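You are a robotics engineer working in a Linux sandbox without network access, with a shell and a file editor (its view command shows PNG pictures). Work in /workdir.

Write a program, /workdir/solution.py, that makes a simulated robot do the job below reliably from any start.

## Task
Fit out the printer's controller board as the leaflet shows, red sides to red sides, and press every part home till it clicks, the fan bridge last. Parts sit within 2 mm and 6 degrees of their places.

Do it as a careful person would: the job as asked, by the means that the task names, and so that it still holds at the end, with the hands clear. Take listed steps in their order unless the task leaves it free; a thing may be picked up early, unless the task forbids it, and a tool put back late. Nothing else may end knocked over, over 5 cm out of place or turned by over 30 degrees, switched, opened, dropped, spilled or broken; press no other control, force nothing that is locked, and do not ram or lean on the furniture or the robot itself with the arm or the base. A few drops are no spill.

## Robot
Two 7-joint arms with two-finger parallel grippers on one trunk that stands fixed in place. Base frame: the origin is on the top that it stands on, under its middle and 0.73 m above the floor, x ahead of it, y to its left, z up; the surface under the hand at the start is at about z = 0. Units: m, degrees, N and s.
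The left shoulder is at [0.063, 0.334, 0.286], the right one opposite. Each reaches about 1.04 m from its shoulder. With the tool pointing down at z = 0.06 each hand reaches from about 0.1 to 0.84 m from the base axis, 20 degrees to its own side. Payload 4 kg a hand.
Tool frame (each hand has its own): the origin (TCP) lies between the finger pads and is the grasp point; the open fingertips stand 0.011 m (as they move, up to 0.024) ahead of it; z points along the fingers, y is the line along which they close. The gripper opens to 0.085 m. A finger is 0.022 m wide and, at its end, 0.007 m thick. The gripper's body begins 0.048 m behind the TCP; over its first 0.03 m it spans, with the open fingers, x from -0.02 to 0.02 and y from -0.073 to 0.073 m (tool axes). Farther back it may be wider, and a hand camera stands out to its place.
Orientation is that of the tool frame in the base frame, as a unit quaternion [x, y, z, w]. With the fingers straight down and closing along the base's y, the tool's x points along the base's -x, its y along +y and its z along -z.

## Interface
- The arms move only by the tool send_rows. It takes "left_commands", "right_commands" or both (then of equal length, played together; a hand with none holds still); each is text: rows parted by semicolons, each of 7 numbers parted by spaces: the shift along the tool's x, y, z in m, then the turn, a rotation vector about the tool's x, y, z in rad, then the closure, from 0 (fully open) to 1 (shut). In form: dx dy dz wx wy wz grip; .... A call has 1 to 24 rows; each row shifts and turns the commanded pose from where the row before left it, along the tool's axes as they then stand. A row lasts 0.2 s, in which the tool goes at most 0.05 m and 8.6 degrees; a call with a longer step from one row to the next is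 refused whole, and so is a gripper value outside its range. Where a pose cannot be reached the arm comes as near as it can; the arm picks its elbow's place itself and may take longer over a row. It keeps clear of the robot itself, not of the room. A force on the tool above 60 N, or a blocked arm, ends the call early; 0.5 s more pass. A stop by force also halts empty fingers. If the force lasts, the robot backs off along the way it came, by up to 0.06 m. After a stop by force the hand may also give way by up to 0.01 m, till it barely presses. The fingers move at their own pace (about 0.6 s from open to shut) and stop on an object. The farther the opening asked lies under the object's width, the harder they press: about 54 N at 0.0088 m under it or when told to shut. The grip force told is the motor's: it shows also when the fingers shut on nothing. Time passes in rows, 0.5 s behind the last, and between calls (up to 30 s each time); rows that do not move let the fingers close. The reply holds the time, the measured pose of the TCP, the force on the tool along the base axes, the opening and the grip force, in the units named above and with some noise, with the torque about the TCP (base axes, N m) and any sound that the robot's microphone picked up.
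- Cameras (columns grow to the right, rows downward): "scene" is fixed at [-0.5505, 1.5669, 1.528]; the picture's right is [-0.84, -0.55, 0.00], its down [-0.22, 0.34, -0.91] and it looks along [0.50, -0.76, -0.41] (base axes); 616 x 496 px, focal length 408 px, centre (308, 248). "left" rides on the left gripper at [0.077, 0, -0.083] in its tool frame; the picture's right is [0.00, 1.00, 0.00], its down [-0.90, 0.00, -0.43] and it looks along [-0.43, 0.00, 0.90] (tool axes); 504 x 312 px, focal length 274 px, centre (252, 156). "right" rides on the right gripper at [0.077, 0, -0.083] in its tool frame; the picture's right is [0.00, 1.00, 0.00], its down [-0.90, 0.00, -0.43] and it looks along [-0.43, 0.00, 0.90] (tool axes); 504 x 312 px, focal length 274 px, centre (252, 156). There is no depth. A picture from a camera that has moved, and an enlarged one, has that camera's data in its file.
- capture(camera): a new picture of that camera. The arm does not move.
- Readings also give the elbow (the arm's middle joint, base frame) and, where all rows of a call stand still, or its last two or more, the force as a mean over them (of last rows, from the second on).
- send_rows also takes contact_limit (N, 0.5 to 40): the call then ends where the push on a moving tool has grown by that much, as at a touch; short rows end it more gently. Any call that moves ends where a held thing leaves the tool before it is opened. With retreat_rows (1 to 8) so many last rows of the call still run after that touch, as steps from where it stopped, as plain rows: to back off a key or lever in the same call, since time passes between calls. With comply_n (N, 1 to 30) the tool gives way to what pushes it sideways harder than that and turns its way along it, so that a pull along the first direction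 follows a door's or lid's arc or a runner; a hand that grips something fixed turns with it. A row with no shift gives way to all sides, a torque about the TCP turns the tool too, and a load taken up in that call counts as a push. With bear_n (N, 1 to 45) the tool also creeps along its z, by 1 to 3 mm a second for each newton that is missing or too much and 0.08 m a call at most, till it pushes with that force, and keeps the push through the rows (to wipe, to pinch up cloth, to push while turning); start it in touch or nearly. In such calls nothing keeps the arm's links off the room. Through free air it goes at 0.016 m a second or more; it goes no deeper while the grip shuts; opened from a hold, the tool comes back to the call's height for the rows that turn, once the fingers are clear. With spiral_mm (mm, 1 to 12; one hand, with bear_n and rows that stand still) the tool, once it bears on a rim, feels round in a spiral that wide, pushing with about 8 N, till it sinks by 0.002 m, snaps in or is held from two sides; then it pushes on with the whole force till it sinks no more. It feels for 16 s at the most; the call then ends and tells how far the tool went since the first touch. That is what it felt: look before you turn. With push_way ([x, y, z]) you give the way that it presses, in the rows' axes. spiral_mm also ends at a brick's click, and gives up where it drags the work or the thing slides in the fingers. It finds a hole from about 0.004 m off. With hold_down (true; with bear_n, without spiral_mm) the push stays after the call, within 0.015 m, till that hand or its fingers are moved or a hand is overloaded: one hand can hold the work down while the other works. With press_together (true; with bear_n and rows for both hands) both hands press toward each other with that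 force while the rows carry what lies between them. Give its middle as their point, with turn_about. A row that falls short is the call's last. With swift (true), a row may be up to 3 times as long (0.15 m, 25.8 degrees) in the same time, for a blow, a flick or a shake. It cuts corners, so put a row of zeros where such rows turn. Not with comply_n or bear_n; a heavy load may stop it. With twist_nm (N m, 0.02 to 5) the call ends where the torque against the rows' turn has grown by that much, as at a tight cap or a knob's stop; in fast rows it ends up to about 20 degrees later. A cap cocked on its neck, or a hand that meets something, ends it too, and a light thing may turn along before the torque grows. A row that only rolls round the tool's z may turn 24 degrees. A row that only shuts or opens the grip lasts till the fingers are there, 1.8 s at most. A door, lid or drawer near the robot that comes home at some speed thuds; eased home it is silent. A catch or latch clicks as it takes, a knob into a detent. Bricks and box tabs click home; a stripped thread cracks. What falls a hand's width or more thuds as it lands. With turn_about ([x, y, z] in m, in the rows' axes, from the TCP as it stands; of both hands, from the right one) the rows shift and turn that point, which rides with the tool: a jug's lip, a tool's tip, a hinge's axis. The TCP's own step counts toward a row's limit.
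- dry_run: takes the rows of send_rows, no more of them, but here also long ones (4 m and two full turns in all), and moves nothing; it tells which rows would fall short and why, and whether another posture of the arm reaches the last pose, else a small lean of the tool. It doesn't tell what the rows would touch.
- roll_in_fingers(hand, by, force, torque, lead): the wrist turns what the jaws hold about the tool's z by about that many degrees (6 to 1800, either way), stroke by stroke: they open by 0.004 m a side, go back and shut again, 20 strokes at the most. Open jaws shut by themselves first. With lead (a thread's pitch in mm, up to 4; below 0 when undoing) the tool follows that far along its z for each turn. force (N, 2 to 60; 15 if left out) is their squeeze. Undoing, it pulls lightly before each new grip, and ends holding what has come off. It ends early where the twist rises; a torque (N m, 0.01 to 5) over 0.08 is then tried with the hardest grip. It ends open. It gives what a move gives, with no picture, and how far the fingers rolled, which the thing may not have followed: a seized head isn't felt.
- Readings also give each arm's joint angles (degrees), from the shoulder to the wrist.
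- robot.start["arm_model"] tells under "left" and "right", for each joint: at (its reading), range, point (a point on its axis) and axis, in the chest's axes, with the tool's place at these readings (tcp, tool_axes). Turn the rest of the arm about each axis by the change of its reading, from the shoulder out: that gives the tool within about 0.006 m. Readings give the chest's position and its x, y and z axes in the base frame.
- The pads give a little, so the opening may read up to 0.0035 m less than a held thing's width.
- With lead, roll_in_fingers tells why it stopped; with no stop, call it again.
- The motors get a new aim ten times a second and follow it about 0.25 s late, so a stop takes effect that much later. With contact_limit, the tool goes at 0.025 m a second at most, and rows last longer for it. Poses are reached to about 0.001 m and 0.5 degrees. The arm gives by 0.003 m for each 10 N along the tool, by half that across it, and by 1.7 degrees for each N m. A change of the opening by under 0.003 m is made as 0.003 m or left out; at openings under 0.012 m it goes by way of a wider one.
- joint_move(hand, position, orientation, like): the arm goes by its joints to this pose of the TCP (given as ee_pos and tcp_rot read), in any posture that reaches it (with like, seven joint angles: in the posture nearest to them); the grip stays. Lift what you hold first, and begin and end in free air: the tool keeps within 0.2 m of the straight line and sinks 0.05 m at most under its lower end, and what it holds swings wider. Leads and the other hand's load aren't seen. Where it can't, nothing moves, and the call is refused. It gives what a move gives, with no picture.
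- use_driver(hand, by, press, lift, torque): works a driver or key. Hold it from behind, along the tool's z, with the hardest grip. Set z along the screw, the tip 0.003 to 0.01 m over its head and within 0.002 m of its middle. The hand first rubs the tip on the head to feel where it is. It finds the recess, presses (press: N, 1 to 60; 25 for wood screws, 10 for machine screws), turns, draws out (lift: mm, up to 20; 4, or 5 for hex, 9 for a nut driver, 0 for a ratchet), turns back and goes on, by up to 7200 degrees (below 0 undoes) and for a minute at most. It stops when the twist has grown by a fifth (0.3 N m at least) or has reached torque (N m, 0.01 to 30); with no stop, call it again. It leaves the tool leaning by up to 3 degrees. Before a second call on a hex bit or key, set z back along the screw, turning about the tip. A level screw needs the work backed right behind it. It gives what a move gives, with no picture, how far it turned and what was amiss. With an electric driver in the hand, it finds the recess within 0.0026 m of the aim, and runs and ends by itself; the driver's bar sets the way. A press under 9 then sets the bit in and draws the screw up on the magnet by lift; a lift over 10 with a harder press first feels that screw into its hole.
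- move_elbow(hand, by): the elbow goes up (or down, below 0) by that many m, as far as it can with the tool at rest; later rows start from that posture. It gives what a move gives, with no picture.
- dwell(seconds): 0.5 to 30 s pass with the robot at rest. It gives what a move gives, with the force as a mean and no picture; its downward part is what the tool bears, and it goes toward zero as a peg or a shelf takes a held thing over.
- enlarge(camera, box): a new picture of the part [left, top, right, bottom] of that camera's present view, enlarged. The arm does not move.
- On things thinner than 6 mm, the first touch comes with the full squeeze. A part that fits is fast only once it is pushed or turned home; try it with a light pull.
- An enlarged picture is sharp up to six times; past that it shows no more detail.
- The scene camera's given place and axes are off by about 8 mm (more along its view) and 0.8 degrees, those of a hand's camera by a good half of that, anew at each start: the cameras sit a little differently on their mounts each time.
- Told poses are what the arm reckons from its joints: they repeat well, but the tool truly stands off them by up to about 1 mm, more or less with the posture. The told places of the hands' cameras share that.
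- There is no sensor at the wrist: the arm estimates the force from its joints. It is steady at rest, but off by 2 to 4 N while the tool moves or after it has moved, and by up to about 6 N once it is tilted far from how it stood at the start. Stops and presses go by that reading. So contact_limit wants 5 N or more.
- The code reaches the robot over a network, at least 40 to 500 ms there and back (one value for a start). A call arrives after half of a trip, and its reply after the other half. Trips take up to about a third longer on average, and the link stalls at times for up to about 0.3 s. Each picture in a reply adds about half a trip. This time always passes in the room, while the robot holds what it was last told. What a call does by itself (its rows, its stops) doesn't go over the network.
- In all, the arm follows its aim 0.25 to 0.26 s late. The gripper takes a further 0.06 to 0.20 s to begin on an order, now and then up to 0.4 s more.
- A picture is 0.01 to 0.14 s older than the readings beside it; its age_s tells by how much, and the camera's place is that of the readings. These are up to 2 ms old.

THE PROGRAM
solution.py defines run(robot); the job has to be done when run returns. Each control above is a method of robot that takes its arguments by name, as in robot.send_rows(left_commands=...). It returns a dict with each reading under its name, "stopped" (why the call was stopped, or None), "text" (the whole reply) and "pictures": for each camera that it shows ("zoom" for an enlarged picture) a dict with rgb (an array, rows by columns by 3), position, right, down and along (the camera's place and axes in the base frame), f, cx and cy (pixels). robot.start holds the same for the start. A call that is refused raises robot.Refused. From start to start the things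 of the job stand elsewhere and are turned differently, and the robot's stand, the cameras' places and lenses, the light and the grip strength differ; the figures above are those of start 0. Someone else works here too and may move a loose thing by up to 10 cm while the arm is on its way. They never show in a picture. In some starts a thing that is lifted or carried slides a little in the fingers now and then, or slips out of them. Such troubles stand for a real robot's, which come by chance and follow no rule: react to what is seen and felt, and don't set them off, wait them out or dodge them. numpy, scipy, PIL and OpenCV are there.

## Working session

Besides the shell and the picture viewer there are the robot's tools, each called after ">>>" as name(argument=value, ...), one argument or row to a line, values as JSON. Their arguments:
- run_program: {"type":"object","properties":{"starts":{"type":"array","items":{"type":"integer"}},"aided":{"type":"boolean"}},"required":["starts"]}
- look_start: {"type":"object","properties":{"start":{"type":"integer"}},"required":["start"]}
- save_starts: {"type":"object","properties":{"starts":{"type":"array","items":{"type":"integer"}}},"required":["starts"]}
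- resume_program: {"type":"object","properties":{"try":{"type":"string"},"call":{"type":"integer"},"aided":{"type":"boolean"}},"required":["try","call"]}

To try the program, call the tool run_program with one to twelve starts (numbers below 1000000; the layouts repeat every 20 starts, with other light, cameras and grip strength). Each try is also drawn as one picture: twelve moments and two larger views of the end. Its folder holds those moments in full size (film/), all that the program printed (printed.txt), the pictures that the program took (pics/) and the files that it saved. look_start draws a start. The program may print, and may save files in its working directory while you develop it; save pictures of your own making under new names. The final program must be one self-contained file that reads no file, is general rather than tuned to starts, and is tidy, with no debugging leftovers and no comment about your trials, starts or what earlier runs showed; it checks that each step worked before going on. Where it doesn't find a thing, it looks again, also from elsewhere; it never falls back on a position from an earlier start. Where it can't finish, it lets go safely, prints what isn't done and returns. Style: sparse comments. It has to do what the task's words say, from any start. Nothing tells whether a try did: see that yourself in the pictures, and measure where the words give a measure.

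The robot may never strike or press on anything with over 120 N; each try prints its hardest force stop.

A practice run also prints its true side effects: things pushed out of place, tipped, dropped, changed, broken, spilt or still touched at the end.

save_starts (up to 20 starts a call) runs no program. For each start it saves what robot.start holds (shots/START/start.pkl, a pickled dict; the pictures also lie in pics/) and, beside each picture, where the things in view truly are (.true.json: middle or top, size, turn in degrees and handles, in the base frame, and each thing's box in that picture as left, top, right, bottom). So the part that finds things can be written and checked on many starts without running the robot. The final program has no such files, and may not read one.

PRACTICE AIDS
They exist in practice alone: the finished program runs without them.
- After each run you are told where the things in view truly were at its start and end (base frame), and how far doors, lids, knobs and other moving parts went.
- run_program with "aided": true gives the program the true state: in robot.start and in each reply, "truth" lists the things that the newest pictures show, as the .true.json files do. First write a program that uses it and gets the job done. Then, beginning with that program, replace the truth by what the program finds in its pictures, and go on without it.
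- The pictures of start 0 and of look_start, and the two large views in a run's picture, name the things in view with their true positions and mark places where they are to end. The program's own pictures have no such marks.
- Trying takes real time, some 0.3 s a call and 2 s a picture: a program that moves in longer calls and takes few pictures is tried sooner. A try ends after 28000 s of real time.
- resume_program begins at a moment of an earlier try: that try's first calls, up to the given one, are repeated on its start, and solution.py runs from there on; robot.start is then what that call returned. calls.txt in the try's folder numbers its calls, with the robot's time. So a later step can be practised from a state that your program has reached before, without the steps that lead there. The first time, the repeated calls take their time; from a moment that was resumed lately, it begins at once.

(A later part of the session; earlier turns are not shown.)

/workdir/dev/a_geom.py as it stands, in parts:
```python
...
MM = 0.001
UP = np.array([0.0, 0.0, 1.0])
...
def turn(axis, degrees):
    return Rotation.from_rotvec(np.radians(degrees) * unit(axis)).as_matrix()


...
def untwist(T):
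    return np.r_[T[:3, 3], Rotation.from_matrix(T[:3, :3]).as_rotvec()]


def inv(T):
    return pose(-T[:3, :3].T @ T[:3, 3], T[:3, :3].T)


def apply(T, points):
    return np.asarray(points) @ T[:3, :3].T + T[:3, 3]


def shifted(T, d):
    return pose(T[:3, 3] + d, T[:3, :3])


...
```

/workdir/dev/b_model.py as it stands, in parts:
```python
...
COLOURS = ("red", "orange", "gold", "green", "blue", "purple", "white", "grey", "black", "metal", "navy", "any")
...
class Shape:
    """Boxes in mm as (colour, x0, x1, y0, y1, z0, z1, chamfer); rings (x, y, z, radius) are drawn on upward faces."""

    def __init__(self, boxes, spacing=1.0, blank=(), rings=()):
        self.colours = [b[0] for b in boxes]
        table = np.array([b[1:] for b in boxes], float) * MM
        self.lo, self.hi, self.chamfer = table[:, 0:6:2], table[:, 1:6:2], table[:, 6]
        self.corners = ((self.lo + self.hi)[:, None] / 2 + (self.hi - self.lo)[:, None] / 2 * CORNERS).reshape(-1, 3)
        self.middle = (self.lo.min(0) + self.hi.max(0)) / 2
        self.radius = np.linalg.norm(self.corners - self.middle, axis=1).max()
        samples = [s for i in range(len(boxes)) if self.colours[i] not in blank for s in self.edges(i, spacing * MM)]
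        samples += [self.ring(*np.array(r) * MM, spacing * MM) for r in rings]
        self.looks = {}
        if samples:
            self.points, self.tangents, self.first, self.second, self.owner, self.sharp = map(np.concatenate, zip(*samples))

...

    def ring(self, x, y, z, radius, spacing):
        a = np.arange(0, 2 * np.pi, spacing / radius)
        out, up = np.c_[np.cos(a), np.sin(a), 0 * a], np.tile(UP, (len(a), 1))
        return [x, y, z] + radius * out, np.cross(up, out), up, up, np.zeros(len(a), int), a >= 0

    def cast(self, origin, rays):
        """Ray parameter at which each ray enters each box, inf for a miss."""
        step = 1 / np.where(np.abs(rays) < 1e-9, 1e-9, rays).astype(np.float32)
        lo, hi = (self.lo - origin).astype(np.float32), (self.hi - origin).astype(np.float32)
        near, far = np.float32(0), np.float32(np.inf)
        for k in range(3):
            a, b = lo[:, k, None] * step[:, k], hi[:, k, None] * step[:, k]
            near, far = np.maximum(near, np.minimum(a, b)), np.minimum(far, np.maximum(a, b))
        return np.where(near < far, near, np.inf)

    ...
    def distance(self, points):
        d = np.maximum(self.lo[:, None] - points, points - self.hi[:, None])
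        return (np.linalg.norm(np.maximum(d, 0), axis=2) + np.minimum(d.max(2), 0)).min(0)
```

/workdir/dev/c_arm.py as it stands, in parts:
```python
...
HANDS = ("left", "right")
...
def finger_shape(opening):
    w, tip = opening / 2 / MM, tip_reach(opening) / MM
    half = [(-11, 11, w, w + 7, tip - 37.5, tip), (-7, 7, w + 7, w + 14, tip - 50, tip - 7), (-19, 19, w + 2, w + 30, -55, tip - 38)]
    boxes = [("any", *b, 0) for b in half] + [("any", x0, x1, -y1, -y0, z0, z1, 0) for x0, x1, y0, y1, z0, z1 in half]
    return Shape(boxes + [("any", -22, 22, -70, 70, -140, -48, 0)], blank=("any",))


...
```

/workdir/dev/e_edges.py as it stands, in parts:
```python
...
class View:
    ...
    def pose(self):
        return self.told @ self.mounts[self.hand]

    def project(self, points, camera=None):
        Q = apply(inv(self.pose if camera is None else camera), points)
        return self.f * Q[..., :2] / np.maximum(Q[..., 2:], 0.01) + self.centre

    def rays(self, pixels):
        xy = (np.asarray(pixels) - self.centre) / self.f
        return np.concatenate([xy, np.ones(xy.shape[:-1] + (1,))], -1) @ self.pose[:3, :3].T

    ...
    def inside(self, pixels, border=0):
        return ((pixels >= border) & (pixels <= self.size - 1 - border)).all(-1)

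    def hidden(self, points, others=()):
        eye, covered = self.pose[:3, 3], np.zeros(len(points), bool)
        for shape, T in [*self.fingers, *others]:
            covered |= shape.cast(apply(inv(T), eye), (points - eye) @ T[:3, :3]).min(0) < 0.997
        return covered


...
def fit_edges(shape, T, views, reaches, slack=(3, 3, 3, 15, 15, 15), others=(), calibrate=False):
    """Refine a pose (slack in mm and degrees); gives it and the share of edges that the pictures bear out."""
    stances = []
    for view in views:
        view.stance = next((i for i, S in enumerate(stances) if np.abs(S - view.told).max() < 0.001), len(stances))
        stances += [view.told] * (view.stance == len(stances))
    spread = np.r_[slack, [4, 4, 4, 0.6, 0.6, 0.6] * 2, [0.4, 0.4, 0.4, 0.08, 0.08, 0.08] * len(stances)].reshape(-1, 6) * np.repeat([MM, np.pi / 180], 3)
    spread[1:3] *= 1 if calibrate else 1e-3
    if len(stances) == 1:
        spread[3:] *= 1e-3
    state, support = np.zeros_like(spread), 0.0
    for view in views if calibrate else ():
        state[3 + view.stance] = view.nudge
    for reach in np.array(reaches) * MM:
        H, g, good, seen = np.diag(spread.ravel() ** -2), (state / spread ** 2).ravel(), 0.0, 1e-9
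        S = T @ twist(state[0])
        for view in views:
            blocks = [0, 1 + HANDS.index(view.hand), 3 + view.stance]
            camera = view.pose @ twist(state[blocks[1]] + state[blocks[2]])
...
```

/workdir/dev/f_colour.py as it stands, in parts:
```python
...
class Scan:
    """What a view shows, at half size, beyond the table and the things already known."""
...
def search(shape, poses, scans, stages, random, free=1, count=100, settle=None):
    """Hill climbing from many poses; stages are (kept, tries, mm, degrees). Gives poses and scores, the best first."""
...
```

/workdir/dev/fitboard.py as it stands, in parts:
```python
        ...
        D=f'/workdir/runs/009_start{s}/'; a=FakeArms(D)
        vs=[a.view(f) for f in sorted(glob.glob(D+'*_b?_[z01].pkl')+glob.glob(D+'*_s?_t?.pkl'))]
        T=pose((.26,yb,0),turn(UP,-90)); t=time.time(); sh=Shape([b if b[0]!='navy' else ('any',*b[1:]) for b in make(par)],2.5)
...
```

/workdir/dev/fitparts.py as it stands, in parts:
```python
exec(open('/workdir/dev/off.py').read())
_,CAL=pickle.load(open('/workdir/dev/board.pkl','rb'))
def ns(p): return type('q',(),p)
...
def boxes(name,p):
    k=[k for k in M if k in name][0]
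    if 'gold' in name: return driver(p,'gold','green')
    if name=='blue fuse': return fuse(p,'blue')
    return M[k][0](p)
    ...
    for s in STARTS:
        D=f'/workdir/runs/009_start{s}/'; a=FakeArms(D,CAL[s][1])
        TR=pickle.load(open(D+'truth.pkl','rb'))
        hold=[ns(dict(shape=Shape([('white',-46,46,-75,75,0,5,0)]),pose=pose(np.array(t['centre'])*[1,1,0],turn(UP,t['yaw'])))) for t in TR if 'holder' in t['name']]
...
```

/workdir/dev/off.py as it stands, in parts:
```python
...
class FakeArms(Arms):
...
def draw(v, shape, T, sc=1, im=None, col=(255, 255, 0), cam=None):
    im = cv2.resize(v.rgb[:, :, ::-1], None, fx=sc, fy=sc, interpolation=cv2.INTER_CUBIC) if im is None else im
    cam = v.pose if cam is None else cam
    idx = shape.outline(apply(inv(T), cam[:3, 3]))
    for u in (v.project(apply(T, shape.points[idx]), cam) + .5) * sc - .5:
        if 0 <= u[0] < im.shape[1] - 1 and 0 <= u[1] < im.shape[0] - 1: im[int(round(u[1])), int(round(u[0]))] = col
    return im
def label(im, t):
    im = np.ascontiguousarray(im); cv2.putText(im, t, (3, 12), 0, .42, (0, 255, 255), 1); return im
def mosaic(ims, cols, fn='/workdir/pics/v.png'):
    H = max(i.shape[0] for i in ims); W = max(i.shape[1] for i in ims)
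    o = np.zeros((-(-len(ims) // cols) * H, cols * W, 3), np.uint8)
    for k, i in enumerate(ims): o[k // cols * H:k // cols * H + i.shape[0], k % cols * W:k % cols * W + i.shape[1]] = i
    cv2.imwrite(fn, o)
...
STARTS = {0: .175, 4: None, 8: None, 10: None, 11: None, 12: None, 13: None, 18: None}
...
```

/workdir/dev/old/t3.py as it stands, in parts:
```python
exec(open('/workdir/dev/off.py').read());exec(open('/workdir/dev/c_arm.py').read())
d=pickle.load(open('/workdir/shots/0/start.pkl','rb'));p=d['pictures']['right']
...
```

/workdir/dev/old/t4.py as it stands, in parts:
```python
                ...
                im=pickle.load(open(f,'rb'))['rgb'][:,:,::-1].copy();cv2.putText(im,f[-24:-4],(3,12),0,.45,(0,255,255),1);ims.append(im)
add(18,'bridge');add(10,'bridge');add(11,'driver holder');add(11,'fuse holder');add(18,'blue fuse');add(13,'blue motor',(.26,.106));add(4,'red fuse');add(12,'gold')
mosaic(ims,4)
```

View /workdir/pics/v.png

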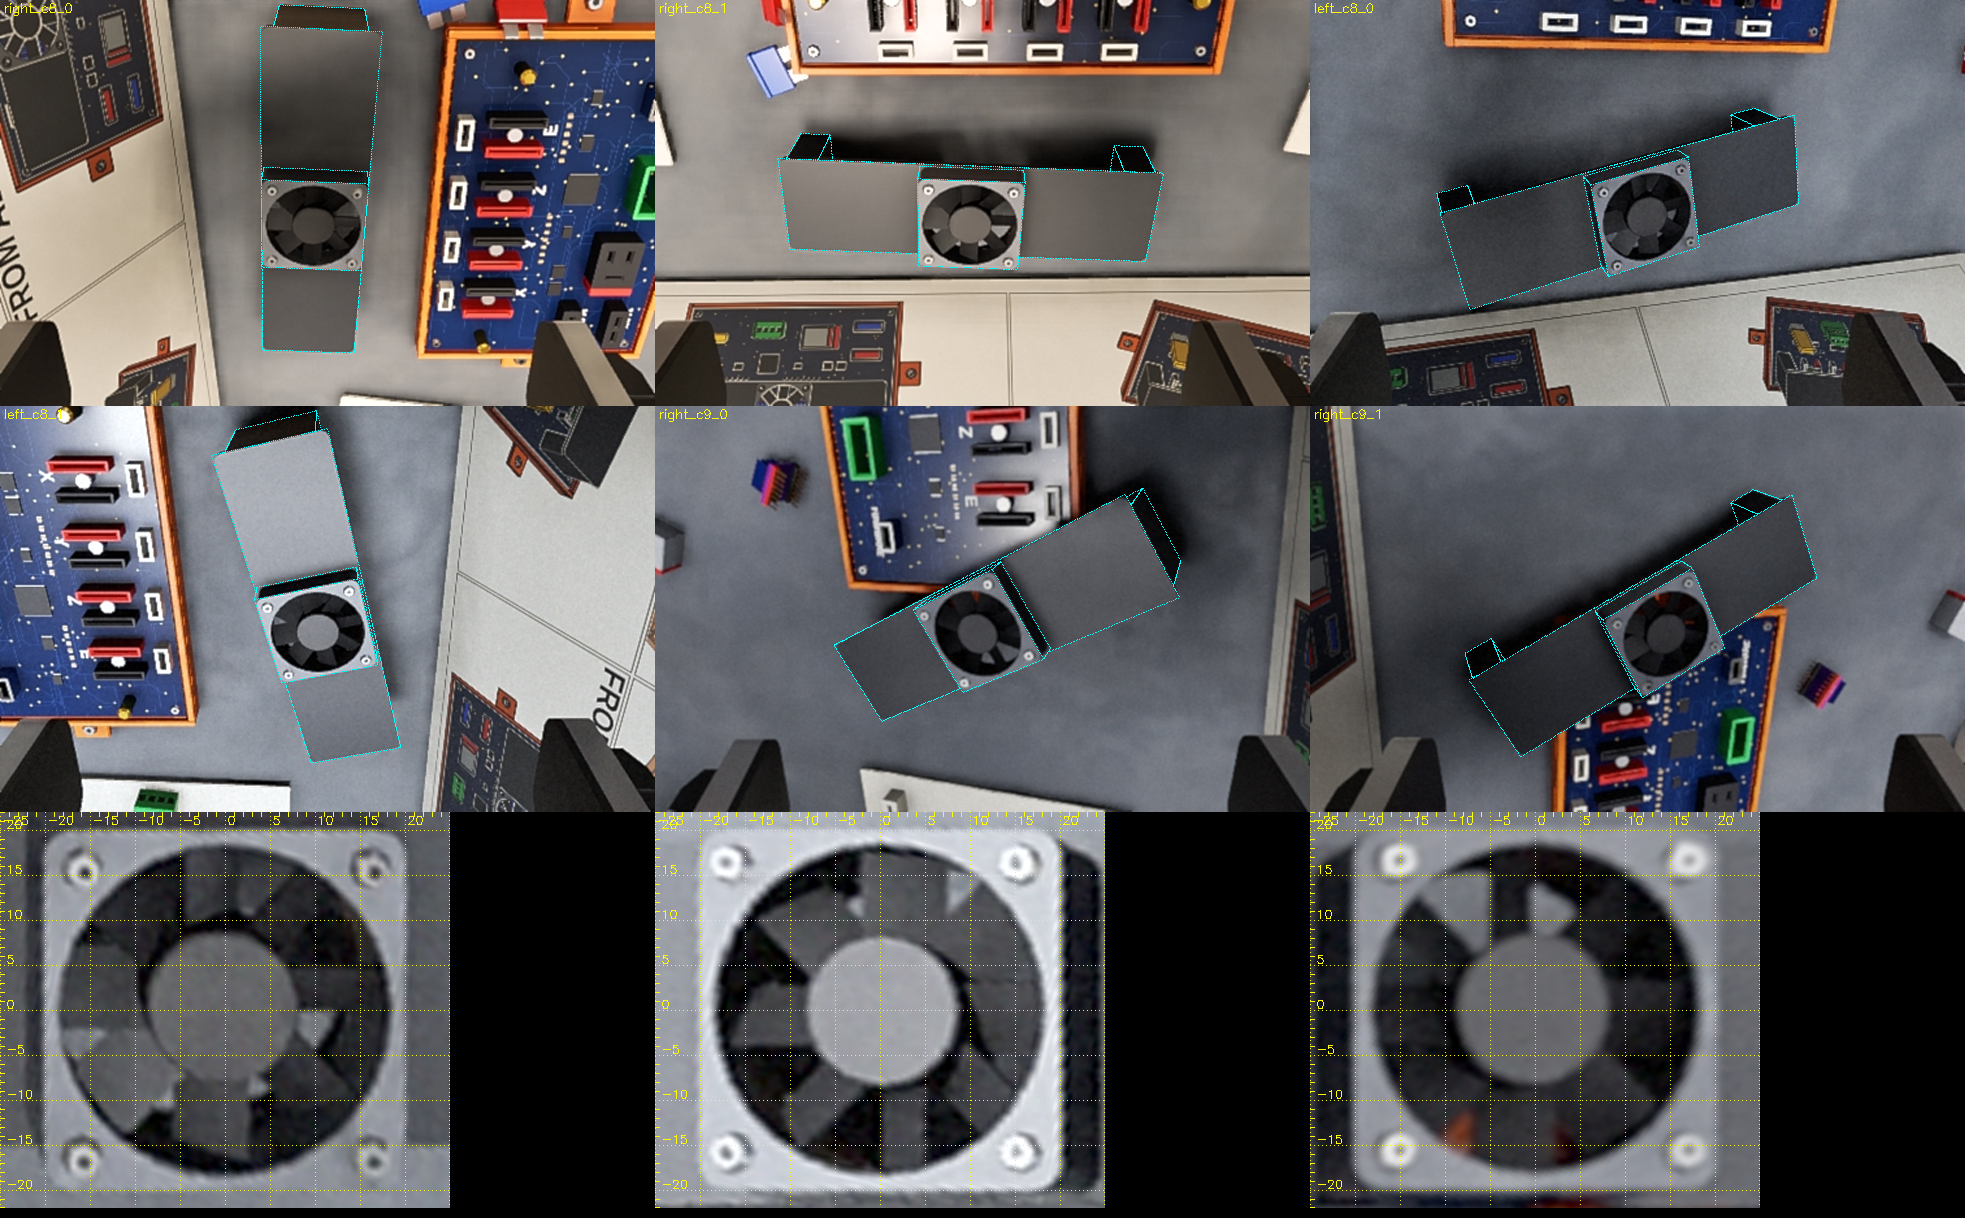

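```bash
cd /workdir && python3 - <<'E'
import pickle
for s in (8,13):
    for t in pickle.load(open(f'runs/009_start{s}/truth.pkl','rb')):
        if any(k in t['name'] for k in ('plug','relay','leaflet')): print(s,t)
s=open('dev/b_model.py').read()
s=s.replace("rings (x, y, z, radius) are drawn on upward faces.","rings (x, y, z, radius, *normal) are drawn on faces.")
s=s.replace("samples += [self.ring(*np.array(r) * MM, spacing * MM) for r in rings]","samples += [self.ring(np.array(r[:3]) * MM, r[3] * MM, np.array(r[4:]), spacing * MM) for r in rings]")
a=s.index("    def ring("); b=s.index("    def cast(")
s=s[:a]+'''    def ring(self, centre, radius, normal, spacing):
        a = np.arange(0, 2 * np.pi, spacing / radius)[:, None]
        out, normals = np.cos(a) * np.roll(normal, 1) + np.sin(a) * np.roll(normal, 2), np.tile(normal, (len(a), 1))
        return centre + radius * out, np.cross(normal, out), normals, normals, np.zeros(len(a), int), np.ones(len(a), bool)

'''+s[b:]
s=s.replace("for i in range(len(boxes)) if self.colours[i] not in blank for s","for i in range(len(boxes)) if self.colours[i] not in (\"any\", *blank) for s")
open('dev/b_model.py','w').write(s)
s=open('dev/c_arm.py').read()
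s=s.replace(', blank=("any",))',')')
open('dev/c_arm.py','w').write(s)
s=open('dev/e_edges.py').read()
s=s.replace('''    if len(stances) == 1:
        spread[3:] *= 1e-3
''','''    if not calibrate:
        spread[3:] *= 1.5
        spread[3] *= 1e-3
''')
s=s.replace('''gives it and the share of edges that the pictures bear out."""''','''gives it, as the first view has it, and the share of edges borne out."""''')
open('dev/e_edges.py','w').write(s)
E
cat > dev/d_things.py <<'E'

# ---------------------------------------------------------------- the things of the job (mm; red sides at -x, feet at z = 0)

def block(colour, x, y, half_x, half_y, z0, z1, chamfer=0.0):
    return colour, x - half_x, x + half_x, y - half_y, y + half_y, z0, z1, chamfer


def driver_shape(sink, card):
    boxes = [block(card, 0, 0, 7.55, 10.15, 8.5, 10.15), block(sink, 0, 1, 4.75, 6.95, 10.15, 12.1)]
    boxes += [block(sink, x, 1, 0.5, 6.95, 12.1, 22) for x in (-4.25, -1.42, 1.42, 4.25)]
    for x, colour in ((-6.35, "red"), (6.35, "black")):
        boxes += [block(colour, x, 0, 1.2, 10.15, 6, 8.5)] + [block("gold", x, (k - 3.5) * 2.54, 0.32, 0.32, 0, 6) for k in range(8)]
    return Shape(boxes, 0.9)


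def fuse_shape(colour):
    blades = [block("metal", x, 0, 2.62, 0.4, 0, 6.55) for x in (-4.6, 4.6)]
    return Shape([block(colour, 0, 0, 9.1, 2.1, 6.55, 16.6, 0.26), block(colour, 0, 0, 9.45, 2.55, 16.6, 19, 0.4)] + blades, 0.7)


def board_shape():
    top = 11.6
    boxes = [block("navy", 0, 0, 79, 52, 0, top), block("black", 14, -8, 6.9, 6.9, top, 12.85),
             block("black", -20, -28, 12.5, 9.5, top, 21.95, 0.35), block("red", -34.5, -28, 2, 9.5, top, 21.95, 0.35),
             block("green", 18, -34, 12.4, 6, top, 23.3, 0.35), block("white", 56, -28, 6.4, 3.5, top, 21.5, 0.35)]
    boxes += [block("black", -58, y, 11.4, 4.45, top, 21.25, 0.35) for y in (-14, -36)]
    for s in (-1, 1):
        boxes += [block("orange", 81.5 * s, 0, 1.5, 56, 0, 14.6, 0.9), block("orange", 0, 54.5 * s, 83, 1.5, 0, 14.6, 0.9),
                  block("orange", 91 * s, 0, 8, 9, 0, 4, 0.6), block("any", 92 * s, 0, 3.5, 3.5, 4, 6.5), block("any", 68 * s, 26, 3, 3, top, 23.6)]
    for x in (-42, -14, 14, 42):
        boxes += [block(colour, x + dx, 26, 2.2, 11.4, top, 20.7, 0.2) for dx, colour in ((-6.35, "red"), (6.35, "black"))]
        boxes += [block("white", x, 46, 6.6, 3.1, top, 17.6)]
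    return Shape(boxes, 1.8)


TERMINALS = (-7.5, -2.5, 2.5, 7.5)
SHAPES = {
    "blue driver": driver_shape("blue", "purple"),
    "gold driver": driver_shape("gold", "green"),
    "red fuse": fuse_shape("red"),
    "blue fuse": fuse_shape("blue"),
    "relay": Shape([block("grey", 1.5, 0, 9.5, 7.95, 8, 30, 0.75), block("red", -9.5, 0, 1.5, 7.95, 8, 30, 0.75), block("gold", -6.5, 0, 0.4, 3.15, 0, 8)]
                   + [block("gold", 5, y, 2.45, 0.4, 0, 8) for y in (-4.25, 4.25)], 0.9),
    "plug": Shape([block("green", 0, 0, 10.5, 7.05, 8.4, 21.4, 0.65), block("green", 0, 0, 10.05, 3.48, 0, 8.4)]
                  + [block("grey", x, -7.05, 1.45, 0.05, 15, 17.9) for x in TERMINALS] + [block("black", x, 0, 1.6, 1.6, 21.35, 21.45) for x in TERMINALS],
                  0.8, blank=("grey",), rings=[(x, -7.15, 16.45, 1.7, 0, -1, 0) for x in TERMINALS]),
    "stick": Shape([block("gold", 0, 0, 7.95, 3.72, 6.7, 36.9, 1.6), block("metal", 0, 0, 4.2, 1.3, 0, 6.7)], 0.9),
    "bridge": Shape([block("grey", 0, 0, 20, 20, 33, 43), block("grey", 0, 0, 74.5, 21, 30, 33)] + [block("black", x, 0, 6.4, 16.6, 0, 30) for x in (-68, 68)],
                    1.5, rings=[(0, 0, 43.05, 18.3, 0, 0, 1)]),
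}
BOARD = board_shape()
HOLDERS = [
    Shape([block("white", 0, 0, 46, 75, 0, 4), block("white", 0, 55, 6.8, 3.8, 4, 15)]
          + [block("white", x, y, 9.3, 12, 4, 15) for x in (-24, 24) for y in (-48, 4)], 2.5),
    Shape([block("white", 0, 0, 46, 75, 0, 4), block("white", 0, 51, 12.9, 6.4, 4, 15), block("white", 0, -4, 12.4, 9.4, 4, 15)]
          + [block("white", x, -51, 10.8, 4.2, 4, 15) for x in (-26, 26)], 2.5),
]
LEAFLET = Shape([("white", 0, 1, -210, 210, 0, 282, 0), ("any", 1, 150, -210, 210, 0, 282, 0)], 5)
BODY = Shape([block("any", 60, y, 44, 44, 0, 290) for y in (-330, 330)] + [block("any", 0, 0, 40, 40, 0, 80), block("any", -5, 0, 90, 28, 80, 135)])

# What goes where on the board, in the leaflet's order.
SEATS = [(name, pose(np.array(place) * MM)) for name, place in [
    ("blue driver", (-42, 26, 14.7)), ("blue driver", (-14, 26, 14.7)), ("blue driver", (14, 26, 14.7)), ("gold driver", (42, 26, 14.7)),
    ("red fuse", (-58, -14, 14.7)), ("blue fuse", (-58, -36, 14.7)), ("relay", (-20, -28, 14)), ("plug", (18, -34, 14.9)),
    ("stick", (56, -28, 14.8)), ("bridge", (0, 26, 11.6))]]


class Thing:
    def __init__(self, name, shape, T=None):
        self.name, self.shape, self.pose = name, shape, T
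        self.seated = False

    @property
    def middle(self):
        return apply(self.pose, self.shape.middle)

E
cat > dev/g_find.py <<'E'

# ---------------------------------------------------------------- finding the things of the job

ROUGH = [(50, 12, 3, 14), (24, 20, 2, 9), (12, 24, 1.2, 5), (8, 24, 0.6, 3)]
REACHES = (2, 1.6, 1.2, 1, 0.8, 0.6, 0.45, 0.3)
ANY_TURN = Rotation.random(1000, random_state=1).as_matrix()
ON_FACE = [np.array([turn(UP, yaw) @ turn(axis, degrees) for yaw in range(0, 360, 15)])
           for axis, degrees in (((1, 0, 0), 0), ((1, 0, 0), 90), ((1, 0, 0), 180), ((1, 0, 0), 270), ((0, 1, 0), 90), ((0, 1, 0), 270))]
KEY_COLOURS = {"blue driver": ("blue", "purple"), "gold driver": ("gold", "green"), "red fuse": ("red",), "blue fuse": ("blue",),
               "relay": ("red",), "plug": ("green",), "stick": ("gold",)}


def placed(shape, turns, middles):
    poses = np.tile(np.eye(4), (len(turns), 1, 1))
    poses[:, :3, :3], poses[:, :3, 3] = turns, middles - turns @ shape.middle
    return poses


def above_table(shape):
    def settle(poses):
        lowest = (poses[:, 2, :3] @ shape.corners.T).min(1) + poses[:, 2, 3]
        poses[:, 2, 3] += np.clip(lowest, -0.0005, 0.023) - lowest
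        return poses
    return settle


def showing(views, point, radius=0.008):
    """The views in which a point is well inside and not behind a finger."""
    return [v for v in views if v.inside(v.project(point), radius * v.f / np.linalg.norm(point - v.pose[:3, 3])) and not v.hidden(point[None])[0]]


def guesses(shape, point, scans, random):
    """Poses, lying on a face or at any slant, in which a shape near a point would explain the colours; the best first."""
    settle, found = above_table(shape), []
    for turns in ON_FACE:
        seeds = placed(shape, np.tile(turns, (4, 1, 1)), point + random.normal(0, 0.003, (4 * len(turns), 3)))
        poses, scores = search(shape, settle(seeds), scans, [(10, 10, 3, 8), (5, 16, 1.6, 5), (3, 20, 0.7, 3)], random, LEVEL + [0, 0, 1, 0, 0, 0], settle=settle)
        found += zip(scores[:2], poses)
    seeds = placed(shape, ANY_TURN, point + random.normal(0, 0.002, (len(ANY_TURN), 3)))
    poses, scores = search(shape, settle(seeds), scans, ROUGH, random, settle=settle)
    return sorted(found + list(zip(scores[:4], poses)), key=lambda f: -f[0])


def refine(shape, poses, scans, others=(), slack=(3, 3, 3, 15, 15, 15)):
    """Edge fit from several poses; gives the best pose, its edge support and its colour score for each view."""
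    results = []
    for T in poses:
        T, support = fit_edges(shape, T, [s.view for s in scans], REACHES, slack, others)
        results.append((T, support, np.mean([s.score(shape, T[None], 0.4, 400)[0] for s in scans])))
    return max(results, key=lambda r: 200 * r[1] + r[2])


def nearby(things, point, reach=0.03):
    return [(t.shape, t.pose) for t in things if t.shape.distance(apply(inv(t.pose), point[None]))[0] < reach]


def identify(names, point, scans, things, random):
    """The part, of those named, that is best seen near a point: name, pose, edge support, colour score."""
    tries = sorted(((guesses(SHAPES[name], point, scans, random), name) for name in names), key=lambda t: -t[0][0][0])
    results = []
    for found, name in tries:
        least = tries[0][0][0][0] - 0.25 * abs(tries[0][0][0][0]) - 25 * len(scans)
        poses = [T for score, T in found[:8] if score > least]
        if poses:
            results.append((name, *refine(SHAPES[name], poses, scans, nearby(things, point))))
    return max(results, key=lambda r: 200 * r[2] + r[3])


def bench_grid(board, z, cell):
    x, y = np.meshgrid(np.arange(-0.08, 0.5, cell), board.pose[1, 3] + np.arange(-0.47, 0.47, cell), indexing="ij")
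    return np.dstack([x, y, np.full_like(x, z)])


def from_above(scan, image, grid):
    pixels = ((scan.view.project(grid) - 0.5) / 2).astype(np.float32)
    return cv2.remap(image.astype(np.float32), pixels[..., 0], pixels[..., 1], cv2.INTER_LINEAR)


def find_parts(scans, board, things, random, area=None):
    """All parts that explain the coloured spots which the known things do not; the surest first."""
    grid, hues, found = bench_grid(board, 0.012, 0.002), [c for c in HUES if c != "orange"], []
    open_cells = np.ones(grid.shape[:2]) if area is None else 1.0 * (np.linalg.norm(grid[..., :2] - area[0][:2], axis=2) < area[1])
    spots = {}
    for _ in range(24):
        for scan in scans:
            if scan not in spots:
                base = np.maximum(scan.known, scan.member[COLOURS.index("orange")])
                spots[scan] = np.array([from_above(scan, np.maximum(scan.member[COLOURS.index(c)] - base, 0), grid) for c in hues])
        total = sum(spots.values())
        heat = cv2.GaussianBlur(total.max(0), (0, 0), 2) * open_cells
        i, j = np.unravel_index(heat.argmax(), heat.shape)
        if heat[i, j] < 0.12:
            break
        open_cells *= np.linalg.norm(grid - grid[i, j], axis=2) > 0.009
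        amounts = total[:, max(i - 8, 0):i + 9, max(j - 8, 0):j + 9].sum((1, 2))
        names = [name for name, keys in KEY_COLOURS.items() if sum(amounts[hues.index(c)] for c in keys) > 0.25 * amounts.max()]
        near = [s for s in scans if showing([s.view], grid[i, j])]
        if not near:
            continue
        name, T, support, score = identify(names, grid[i, j], near, things, random)
        debug("spot", grid[i, j], round(heat[i, j], 2), len(near), name, round(support, 2), round(score))
        if 200 * support + score > 85 and score > 5:
            found.append((200 * support + score, Thing(name, SHAPES[name], T)))
            for scan in scans:
                if scan.view.inside(scan.view.project(grid[i, j]), -40):
                    scan.add(SHAPES[name], T)
                    del spots[scan]
    return [thing for _, thing in sorted(found, key=lambda f: -f[0])]


def level_poses(xs, ys, yaws, base=np.eye(3)):
    return np.array([pose((x, y, 0), R) for R in [turn(UP, yaw) @ base for yaw in yaws] for x in xs for y in ys])


def find_board(view, random):
    seeds = level_poses(np.arange(0.14, 0.42, 0.008), np.arange(-0.3, 0.5, 0.008), (-100, -90, -80))
    poses, scores = search(BOARD, seeds, [Scan(view)], [(40, 20, 4, 4), (10, 30, 2, 2), (4, 30, 1, 1)], random, LEVEL, 300)
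    debug("board", poses[0][:3, 3], scores[0])
    return Thing("board", BOARD, poses[0]) if scores[0] > 500 else None


def calibrate(board, views, random):
    """Find the board's pose together with the way each camera sits on its hand."""
    for view in views:
        seeds = np.array([shifted(board.pose, (x * MM, y * MM, 0)) for x in range(-22, 23, 2) for y in range(-22, 23, 2)])
        T = search(BOARD, seeds, [Scan(view)], [(6, 20, 2, 1), (3, 24, 1, 0.5), (2, 24, 0.5, 0.2)], random, LEVEL, 1200)[0][0]
        view.nudge = untwist(inv(view.pose) @ board.pose @ inv(T) @ view.pose)
    board.pose, support = fit_edges(BOARD, board.pose, views, (2, 2, 1.5, 1.5, 1, 1, 1, 0.7, 0.7, 0.5, 0.5, 0.4, 0.3, 0.3), (20, 20, 0.5, 0.1, 0.1, 5), calibrate=True)
    return support


def find_leaflet(scans, board, random):
    seeds = level_poses(board.pose[0, 3] + np.arange(0.09, 0.26, 0.01), board.pose[1, 3] + np.arange(-0.12, 0.121, 0.02), (0,), turn((0, 1, 0), 20))
    poses, _ = search(LEAFLET, seeds, scans, [(8, 20, 8, 1), (3, 30, 4, 1), (2, 30, 1.5, 0.5)], random, LEVEL, 1500)
    return Thing("leaflet", LEAFLET, poses[0])


def find_holders(scans, views, board, random):
    holders = []
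    seeds = level_poses(np.arange(0.05, 0.42, 0.025), board.pose[1, 3] + np.arange(-0.4, 0.401, 0.025), range(0, 180, 20))
    for _ in HOLDERS:
        poses, scores = search(HOLDERS[0], seeds, scans, [(20, 20, 10, 8), (6, 30, 4, 4), (3, 30, 1.5, 1.5)], random, LEVEL, 200)
        if scores[0] < 2000:
            break
        near = [v for v in views if v.inside(v.project(poses[0][:3, 3]), -60)]
        fits = [(*fit_edges(shape, poses[0] @ pose(R=turn(UP, yaw)), near, (4, 3, 2, 1.5, 1, 0.7), (5, 5, 0.1, 0.1, 0.1, 5)), shape)
                for shape in HOLDERS for yaw in (0, 180)]
        T, _, shape = max(fits, key=lambda f: f[1])
        debug("holder", scores[0], [round(f[1], 2) for f in fits])
        holders.append(Thing("holder", shape, T))
        for scan in scans:
            scan.add(shape, T)
    return holders


def find_bridge(scans, board):
    """The fan is a dark ring between a lighter hub and a lighter frame; the deck's edges tell which way it points."""
    grid, r = bench_grid(board, 0.043, 0.002), np.hypot(*np.indices((25, 25)) - 12) * 2
    zones = [np.float32(zone / zone.sum()) for zone in ((r > 10) & (r < 17), r < 6.5, (r > 19.5) & (r < 24))]
    heat = 0
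    for scan in scans:
        level = np.log(cv2.resize(scan.view.rgb, scan.depth.shape[::-1], interpolation=cv2.INTER_AREA).max(2) + 20.0)
        valid = cv2.erode(from_above(scan, scan.depth > (0.045 - scan.eye[2]) / np.minimum(scan.rays[..., 2], -0.01), grid), np.uint8(r < 20)) > 0.9
        image = from_above(scan, level, grid)
        ring, hub, rim = (cv2.filter2D(image, -1, zone) for zone in zones)
        spread = np.sqrt(np.maximum(cv2.filter2D(image ** 2, -1, zones[0]) - ring ** 2, 0))
        heat = heat + valid * np.maximum(np.minimum(hub, rim) - ring - 0.4 * spread, 0)
    heat, best = cv2.GaussianBlur(heat, (0, 0), 0.8), (None, 0.0)
    for _ in range(3):
        point = grid[np.unravel_index(heat.argmax(), heat.shape)]
        views = showing([s.view for s in scans], point, 0.015)
        if heat.max() > 0.05 and views:
            tries = [fit_edges(SHAPES["bridge"], pose(point * [1, 1, 0], turn(UP, yaw)), views, (4, 3, 2, 1), (3, 3, 1, 0.3, 0.3, 8)) for yaw in range(0, 180, 8)]
            result = fit_edges(SHAPES["bridge"], max(tries, key=lambda t: t[1])[0], views, REACHES, (3, 3, 3, 3, 3, 3))
            debug("fan", point, heat.max(), len(views), result[1])
            best = max(best, result, key=lambda b: b[1])
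        heat = heat * (np.linalg.norm(grid - point, axis=2) > 0.02)
    return Thing("bridge", SHAPES["bridge"], best[0]) if best[1] > 0.45 else None

E
cat > dev/testfind.py <<'E'
exec(open('/workdir/dev/off.py').read())
_,CAL=pickle.load(open('/workdir/dev/board.pkl','rb'))
VERB='-v' in sys.argv
def debug(*a):
    if VERB: print('   ',*a)
def short(n): return n.replace(' motor','').replace('grey ','').replace('green terminal ','').replace('memory ','').replace('fan ','')
ims=[]
for s in [int(x) for x in sys.argv[1:] if x[0]!='-'] or STARTS:
    D=f'/workdir/runs/009_start{s}/'; a=FakeArms(D); rng=np.random.default_rng(0); t0=time.time()
    TR=pickle.load(open(D+'truth.pkl','rb'))
    board=find_board(a.view(D+'first.pkl'),rng)
    whole=[a.view(f) for f in sorted(glob.glob(D+'*_s?.pkl'))]; tiles=[a.view(f) for f in sorted(glob.glob(D+'*_s?_t?.pkl'))]
    sup=calibrate(board,[a.view(f) for f in sorted(glob.glob(D+'*_b?_z.pkl'))]+whole,rng)
    print(s,'board',board.pose[:3,3]*1000,np.degrees(untwist(board.pose)[5]).round(2),round(sup,2),[(untwist(inv(CAL[s][1][h])@a.mount[h])*1000).round(1) for h in HANDS],round(time.time()-t0,1))
    things=[board,Thing('body',BODY,np.eye(4))]
    scans=[Scan(v,things) for v in whole]
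    lf=find_leaflet(scans,board,rng); things.append(lf)
    for sc in scans: sc.add(lf.shape,lf.pose)
    t=[t for t in TR if t['name']=='controller leaflet']
    print('  leaflet',lf.pose[:3,3]*1000,(np.array(t[0]['centre'])-[.0965,0,0])*1000 if t else None,np.degrees(np.arctan2(-lf.pose[0,1],lf.pose[1,1])).round(1))
    things+=find_holders(scans,tiles,board,rng); t1=time.time()
    scans=[Scan(v,things) for v in tiles]
    b=find_bridge(scans,board); t2=time.time()
    if b:
        things.append(b)
        for sc in scans: sc.add(b.shape,b.pose)
    parts=find_parts(scans,board,things,rng)
    print('  time',round(t1-t0,1),round(t2-t1,1),round(time.time()-t2,1))
    left=things[3:]+parts
    for t in TR:
        if 'leaflet' in t['name']: continue
        p=min(left,key=lambda p:np.linalg.norm(p.middle-t['centre'])); d=np.linalg.norm(p.middle-t['centre'])*1000
        tilt=np.degrees(np.arccos(p.pose[2,2])); ok=p.name in short(t['name']) and d<3 and abs(tilt-t['tilt'])<8
        if 'holder' in t['name']: ok=ok and p.shape is HOLDERS['fuse' in t['name']] and abs(np.degrees(untwist(p.pose)[5])-t['yaw'])<3
        if not ok: print('  BAD',t['name'],t['centre'],t['tilt'],'->',p.name,round(d,1),round(tilt))
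        if d<15: left.remove(p)
    for p in left: print('  EXTRA',p.name,p.middle)
    for v in whole[::2]:
        im=None
        for t in things[:1]+things[2:]+parts: im=draw(v,t.shape,t.pose,1,im)
        ims.append(label(im,str(s)))
mosaic(ims,4)
E
python3 dev/testfind.py 0 -v
```

```text
8 {'name': 'grey relay', 'centre': [0.102, 0.112, 0.008], 'size': [0.022, 0.016, 0.03], 'yaw': 9.0, 'tilt': 90, 'foot_top_z': [0.0, 0.016], 'id': 5}
8 {'name': 'green terminal plug', 'centre': [0.288, 0.08, 0.012], 'size': [0.021, 0.014, 0.022], 'yaw': 171.0, 'tilt': 90, 'foot_top_z': [0.005, 0.019], 'id': 6}
8 {'name': 'controller leaflet', 'centre': [0.529, 0.225, 0.133], 'size': [0.42, 0.193, 0.265], 'yaw': -90.0, 'tilt': 0, 'foot_top_z': [0.0, 0.265], 'id': 11}
13 {'name': 'grey relay', 'centre': [0.166, -0.05, 0.013], 'size': [0.022, 0.016, 0.03], 'yaw': -114.0, 'tilt': 90, 'foot_top_z': [0.005, 0.021], 'id': 6}
13 {'name': 'green terminal plug', 'centre': [0.158, 0.061, 0.007], 'size': [0.021, 0.014, 0.022], 'yaw': 16.0, 'tilt': 90, 'foot_top_z': [0.0, 0.014], 'id': 7}
13 {'name': 'controller leaflet', 'centre': [0.529, 0.075, 0.133], 'size': [0.42, 0.193, 0.265], 'yaw': -90.0, 'tilt': 0, 'foot_top_z': [0.0, 0.265], 'id': 11}
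    board [0.26  0.175 0.   ] 2527.7825437106203
0 board [260.327 174.846   0.014] -90.0 0.71 [array([ 0. ,  0.2, -0.1,  0.6, -0.1, -0.3]), array([ 0.1, -0.1, -0.2,  0.2, -0.4, -0.1])] 2.7
  leaflet [526.335 178.598   0.   ] [432.5 175.  133. ] 0.4
    holder 21658.945469246355 [np.float64(0.36), np.float64(0.41), np.float64(0.46), np.float64(0.58)]
    holder 14571.392962936257 [np.float64(0.4), np.float64(0.61), np.float64(0.42), np.float64(0.41)]
    fan [0.384 0.123 0.043] 1.0505925 4 0.6542444021744798
    fan [0.284 0.185 0.043] 0.35485706 4 0.2795657786742963
    fan [0.444 0.087 0.043] 0.35409662 3 0.304011102305187
    spot [0.126 0.069 0.012] 3.56 4 plug 0.68 188
    spot [0.324 0.287 0.012] 2.91 4 blue fuse 0.4 42
    spot [0.348 0.383 0.012] 2.89 4 stick 0.78 123
    spot [0.272 0.423 0.012] 2.5 3 blue driver 0.56 67
    spot [0.306 0.071 0.012] 2.47 4 relay 0.72 131
    spot [0.068 0.221 0.012] 2.44 4 blue fuse 0.46 31
    spot [0.328 0.119 0.012] 2.43 4 red fuse 0.65 60
    spot [0.176 0.169 0.012] 1.92 4 blue fuse 0.75 67
    spot [ 0.25  -0.257  0.012] 1.49 1 stick 0.86 117
    spot [0.066 0.211 0.012] 1.42 4 red fuse 0.44 -12
    spot [0.078 0.423 0.012] 1.42 3 stick 0.47 83
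    spot [0.452 0.063 0.012] 1.38 3 gold driver 0.34 -8
    spot [0.464 0.269 0.012] 1.3 3 plug 0.41 -28
    spot [0.318 0.279 0.012] 1.24 4 red fuse 0.54 -21
    spot [0.076 0.213 0.012] 1.15 4 red fuse 0.45 -12
    spot [0.482 0.307 0.012] 0.84 2 red fuse 0.61 8
    spot [0.456 0.099 0.012] 0.83 3 red fuse 0.5 -1
    spot [0.462 0.279 0.012] 0.82 3 plug 0.38 -28
    spot [0.056 0.213 0.012] 0.78 4 red fuse 0.42 -14
    spot [0.314 0.289 0.012] 0.76 3 red fuse 0.46 -1
    spot [0.464 0.115 0.012] 0.71 3 red fuse 0.52 -3
    spot [0.466 0.289 0.012] 0.71 2 red fuse 0.57 -18
    spot [0.452 0.053 0.012] 0.66 2 plug 0.36 -22
    spot [0.474 0.313 0.012] 0.61 3 red fuse 0.55 -24
  time 4.3 3.4 22.2
  BAD blue motor driver [0.319, 0.285, 0.007] 103 -> blue fuse 7.5 124
  BAD blue motor driver [0.067, 0.215, 0.007] 103 -> blue fuse 8.9 77
  BAD gold motor driver [0.072, 0.421, 0.007] 103 -> stick 11.4 21
  EXTRA stick [ 0.25  -0.253  0.016]
  EXTRA red fuse [0.483 0.305 0.013]
```

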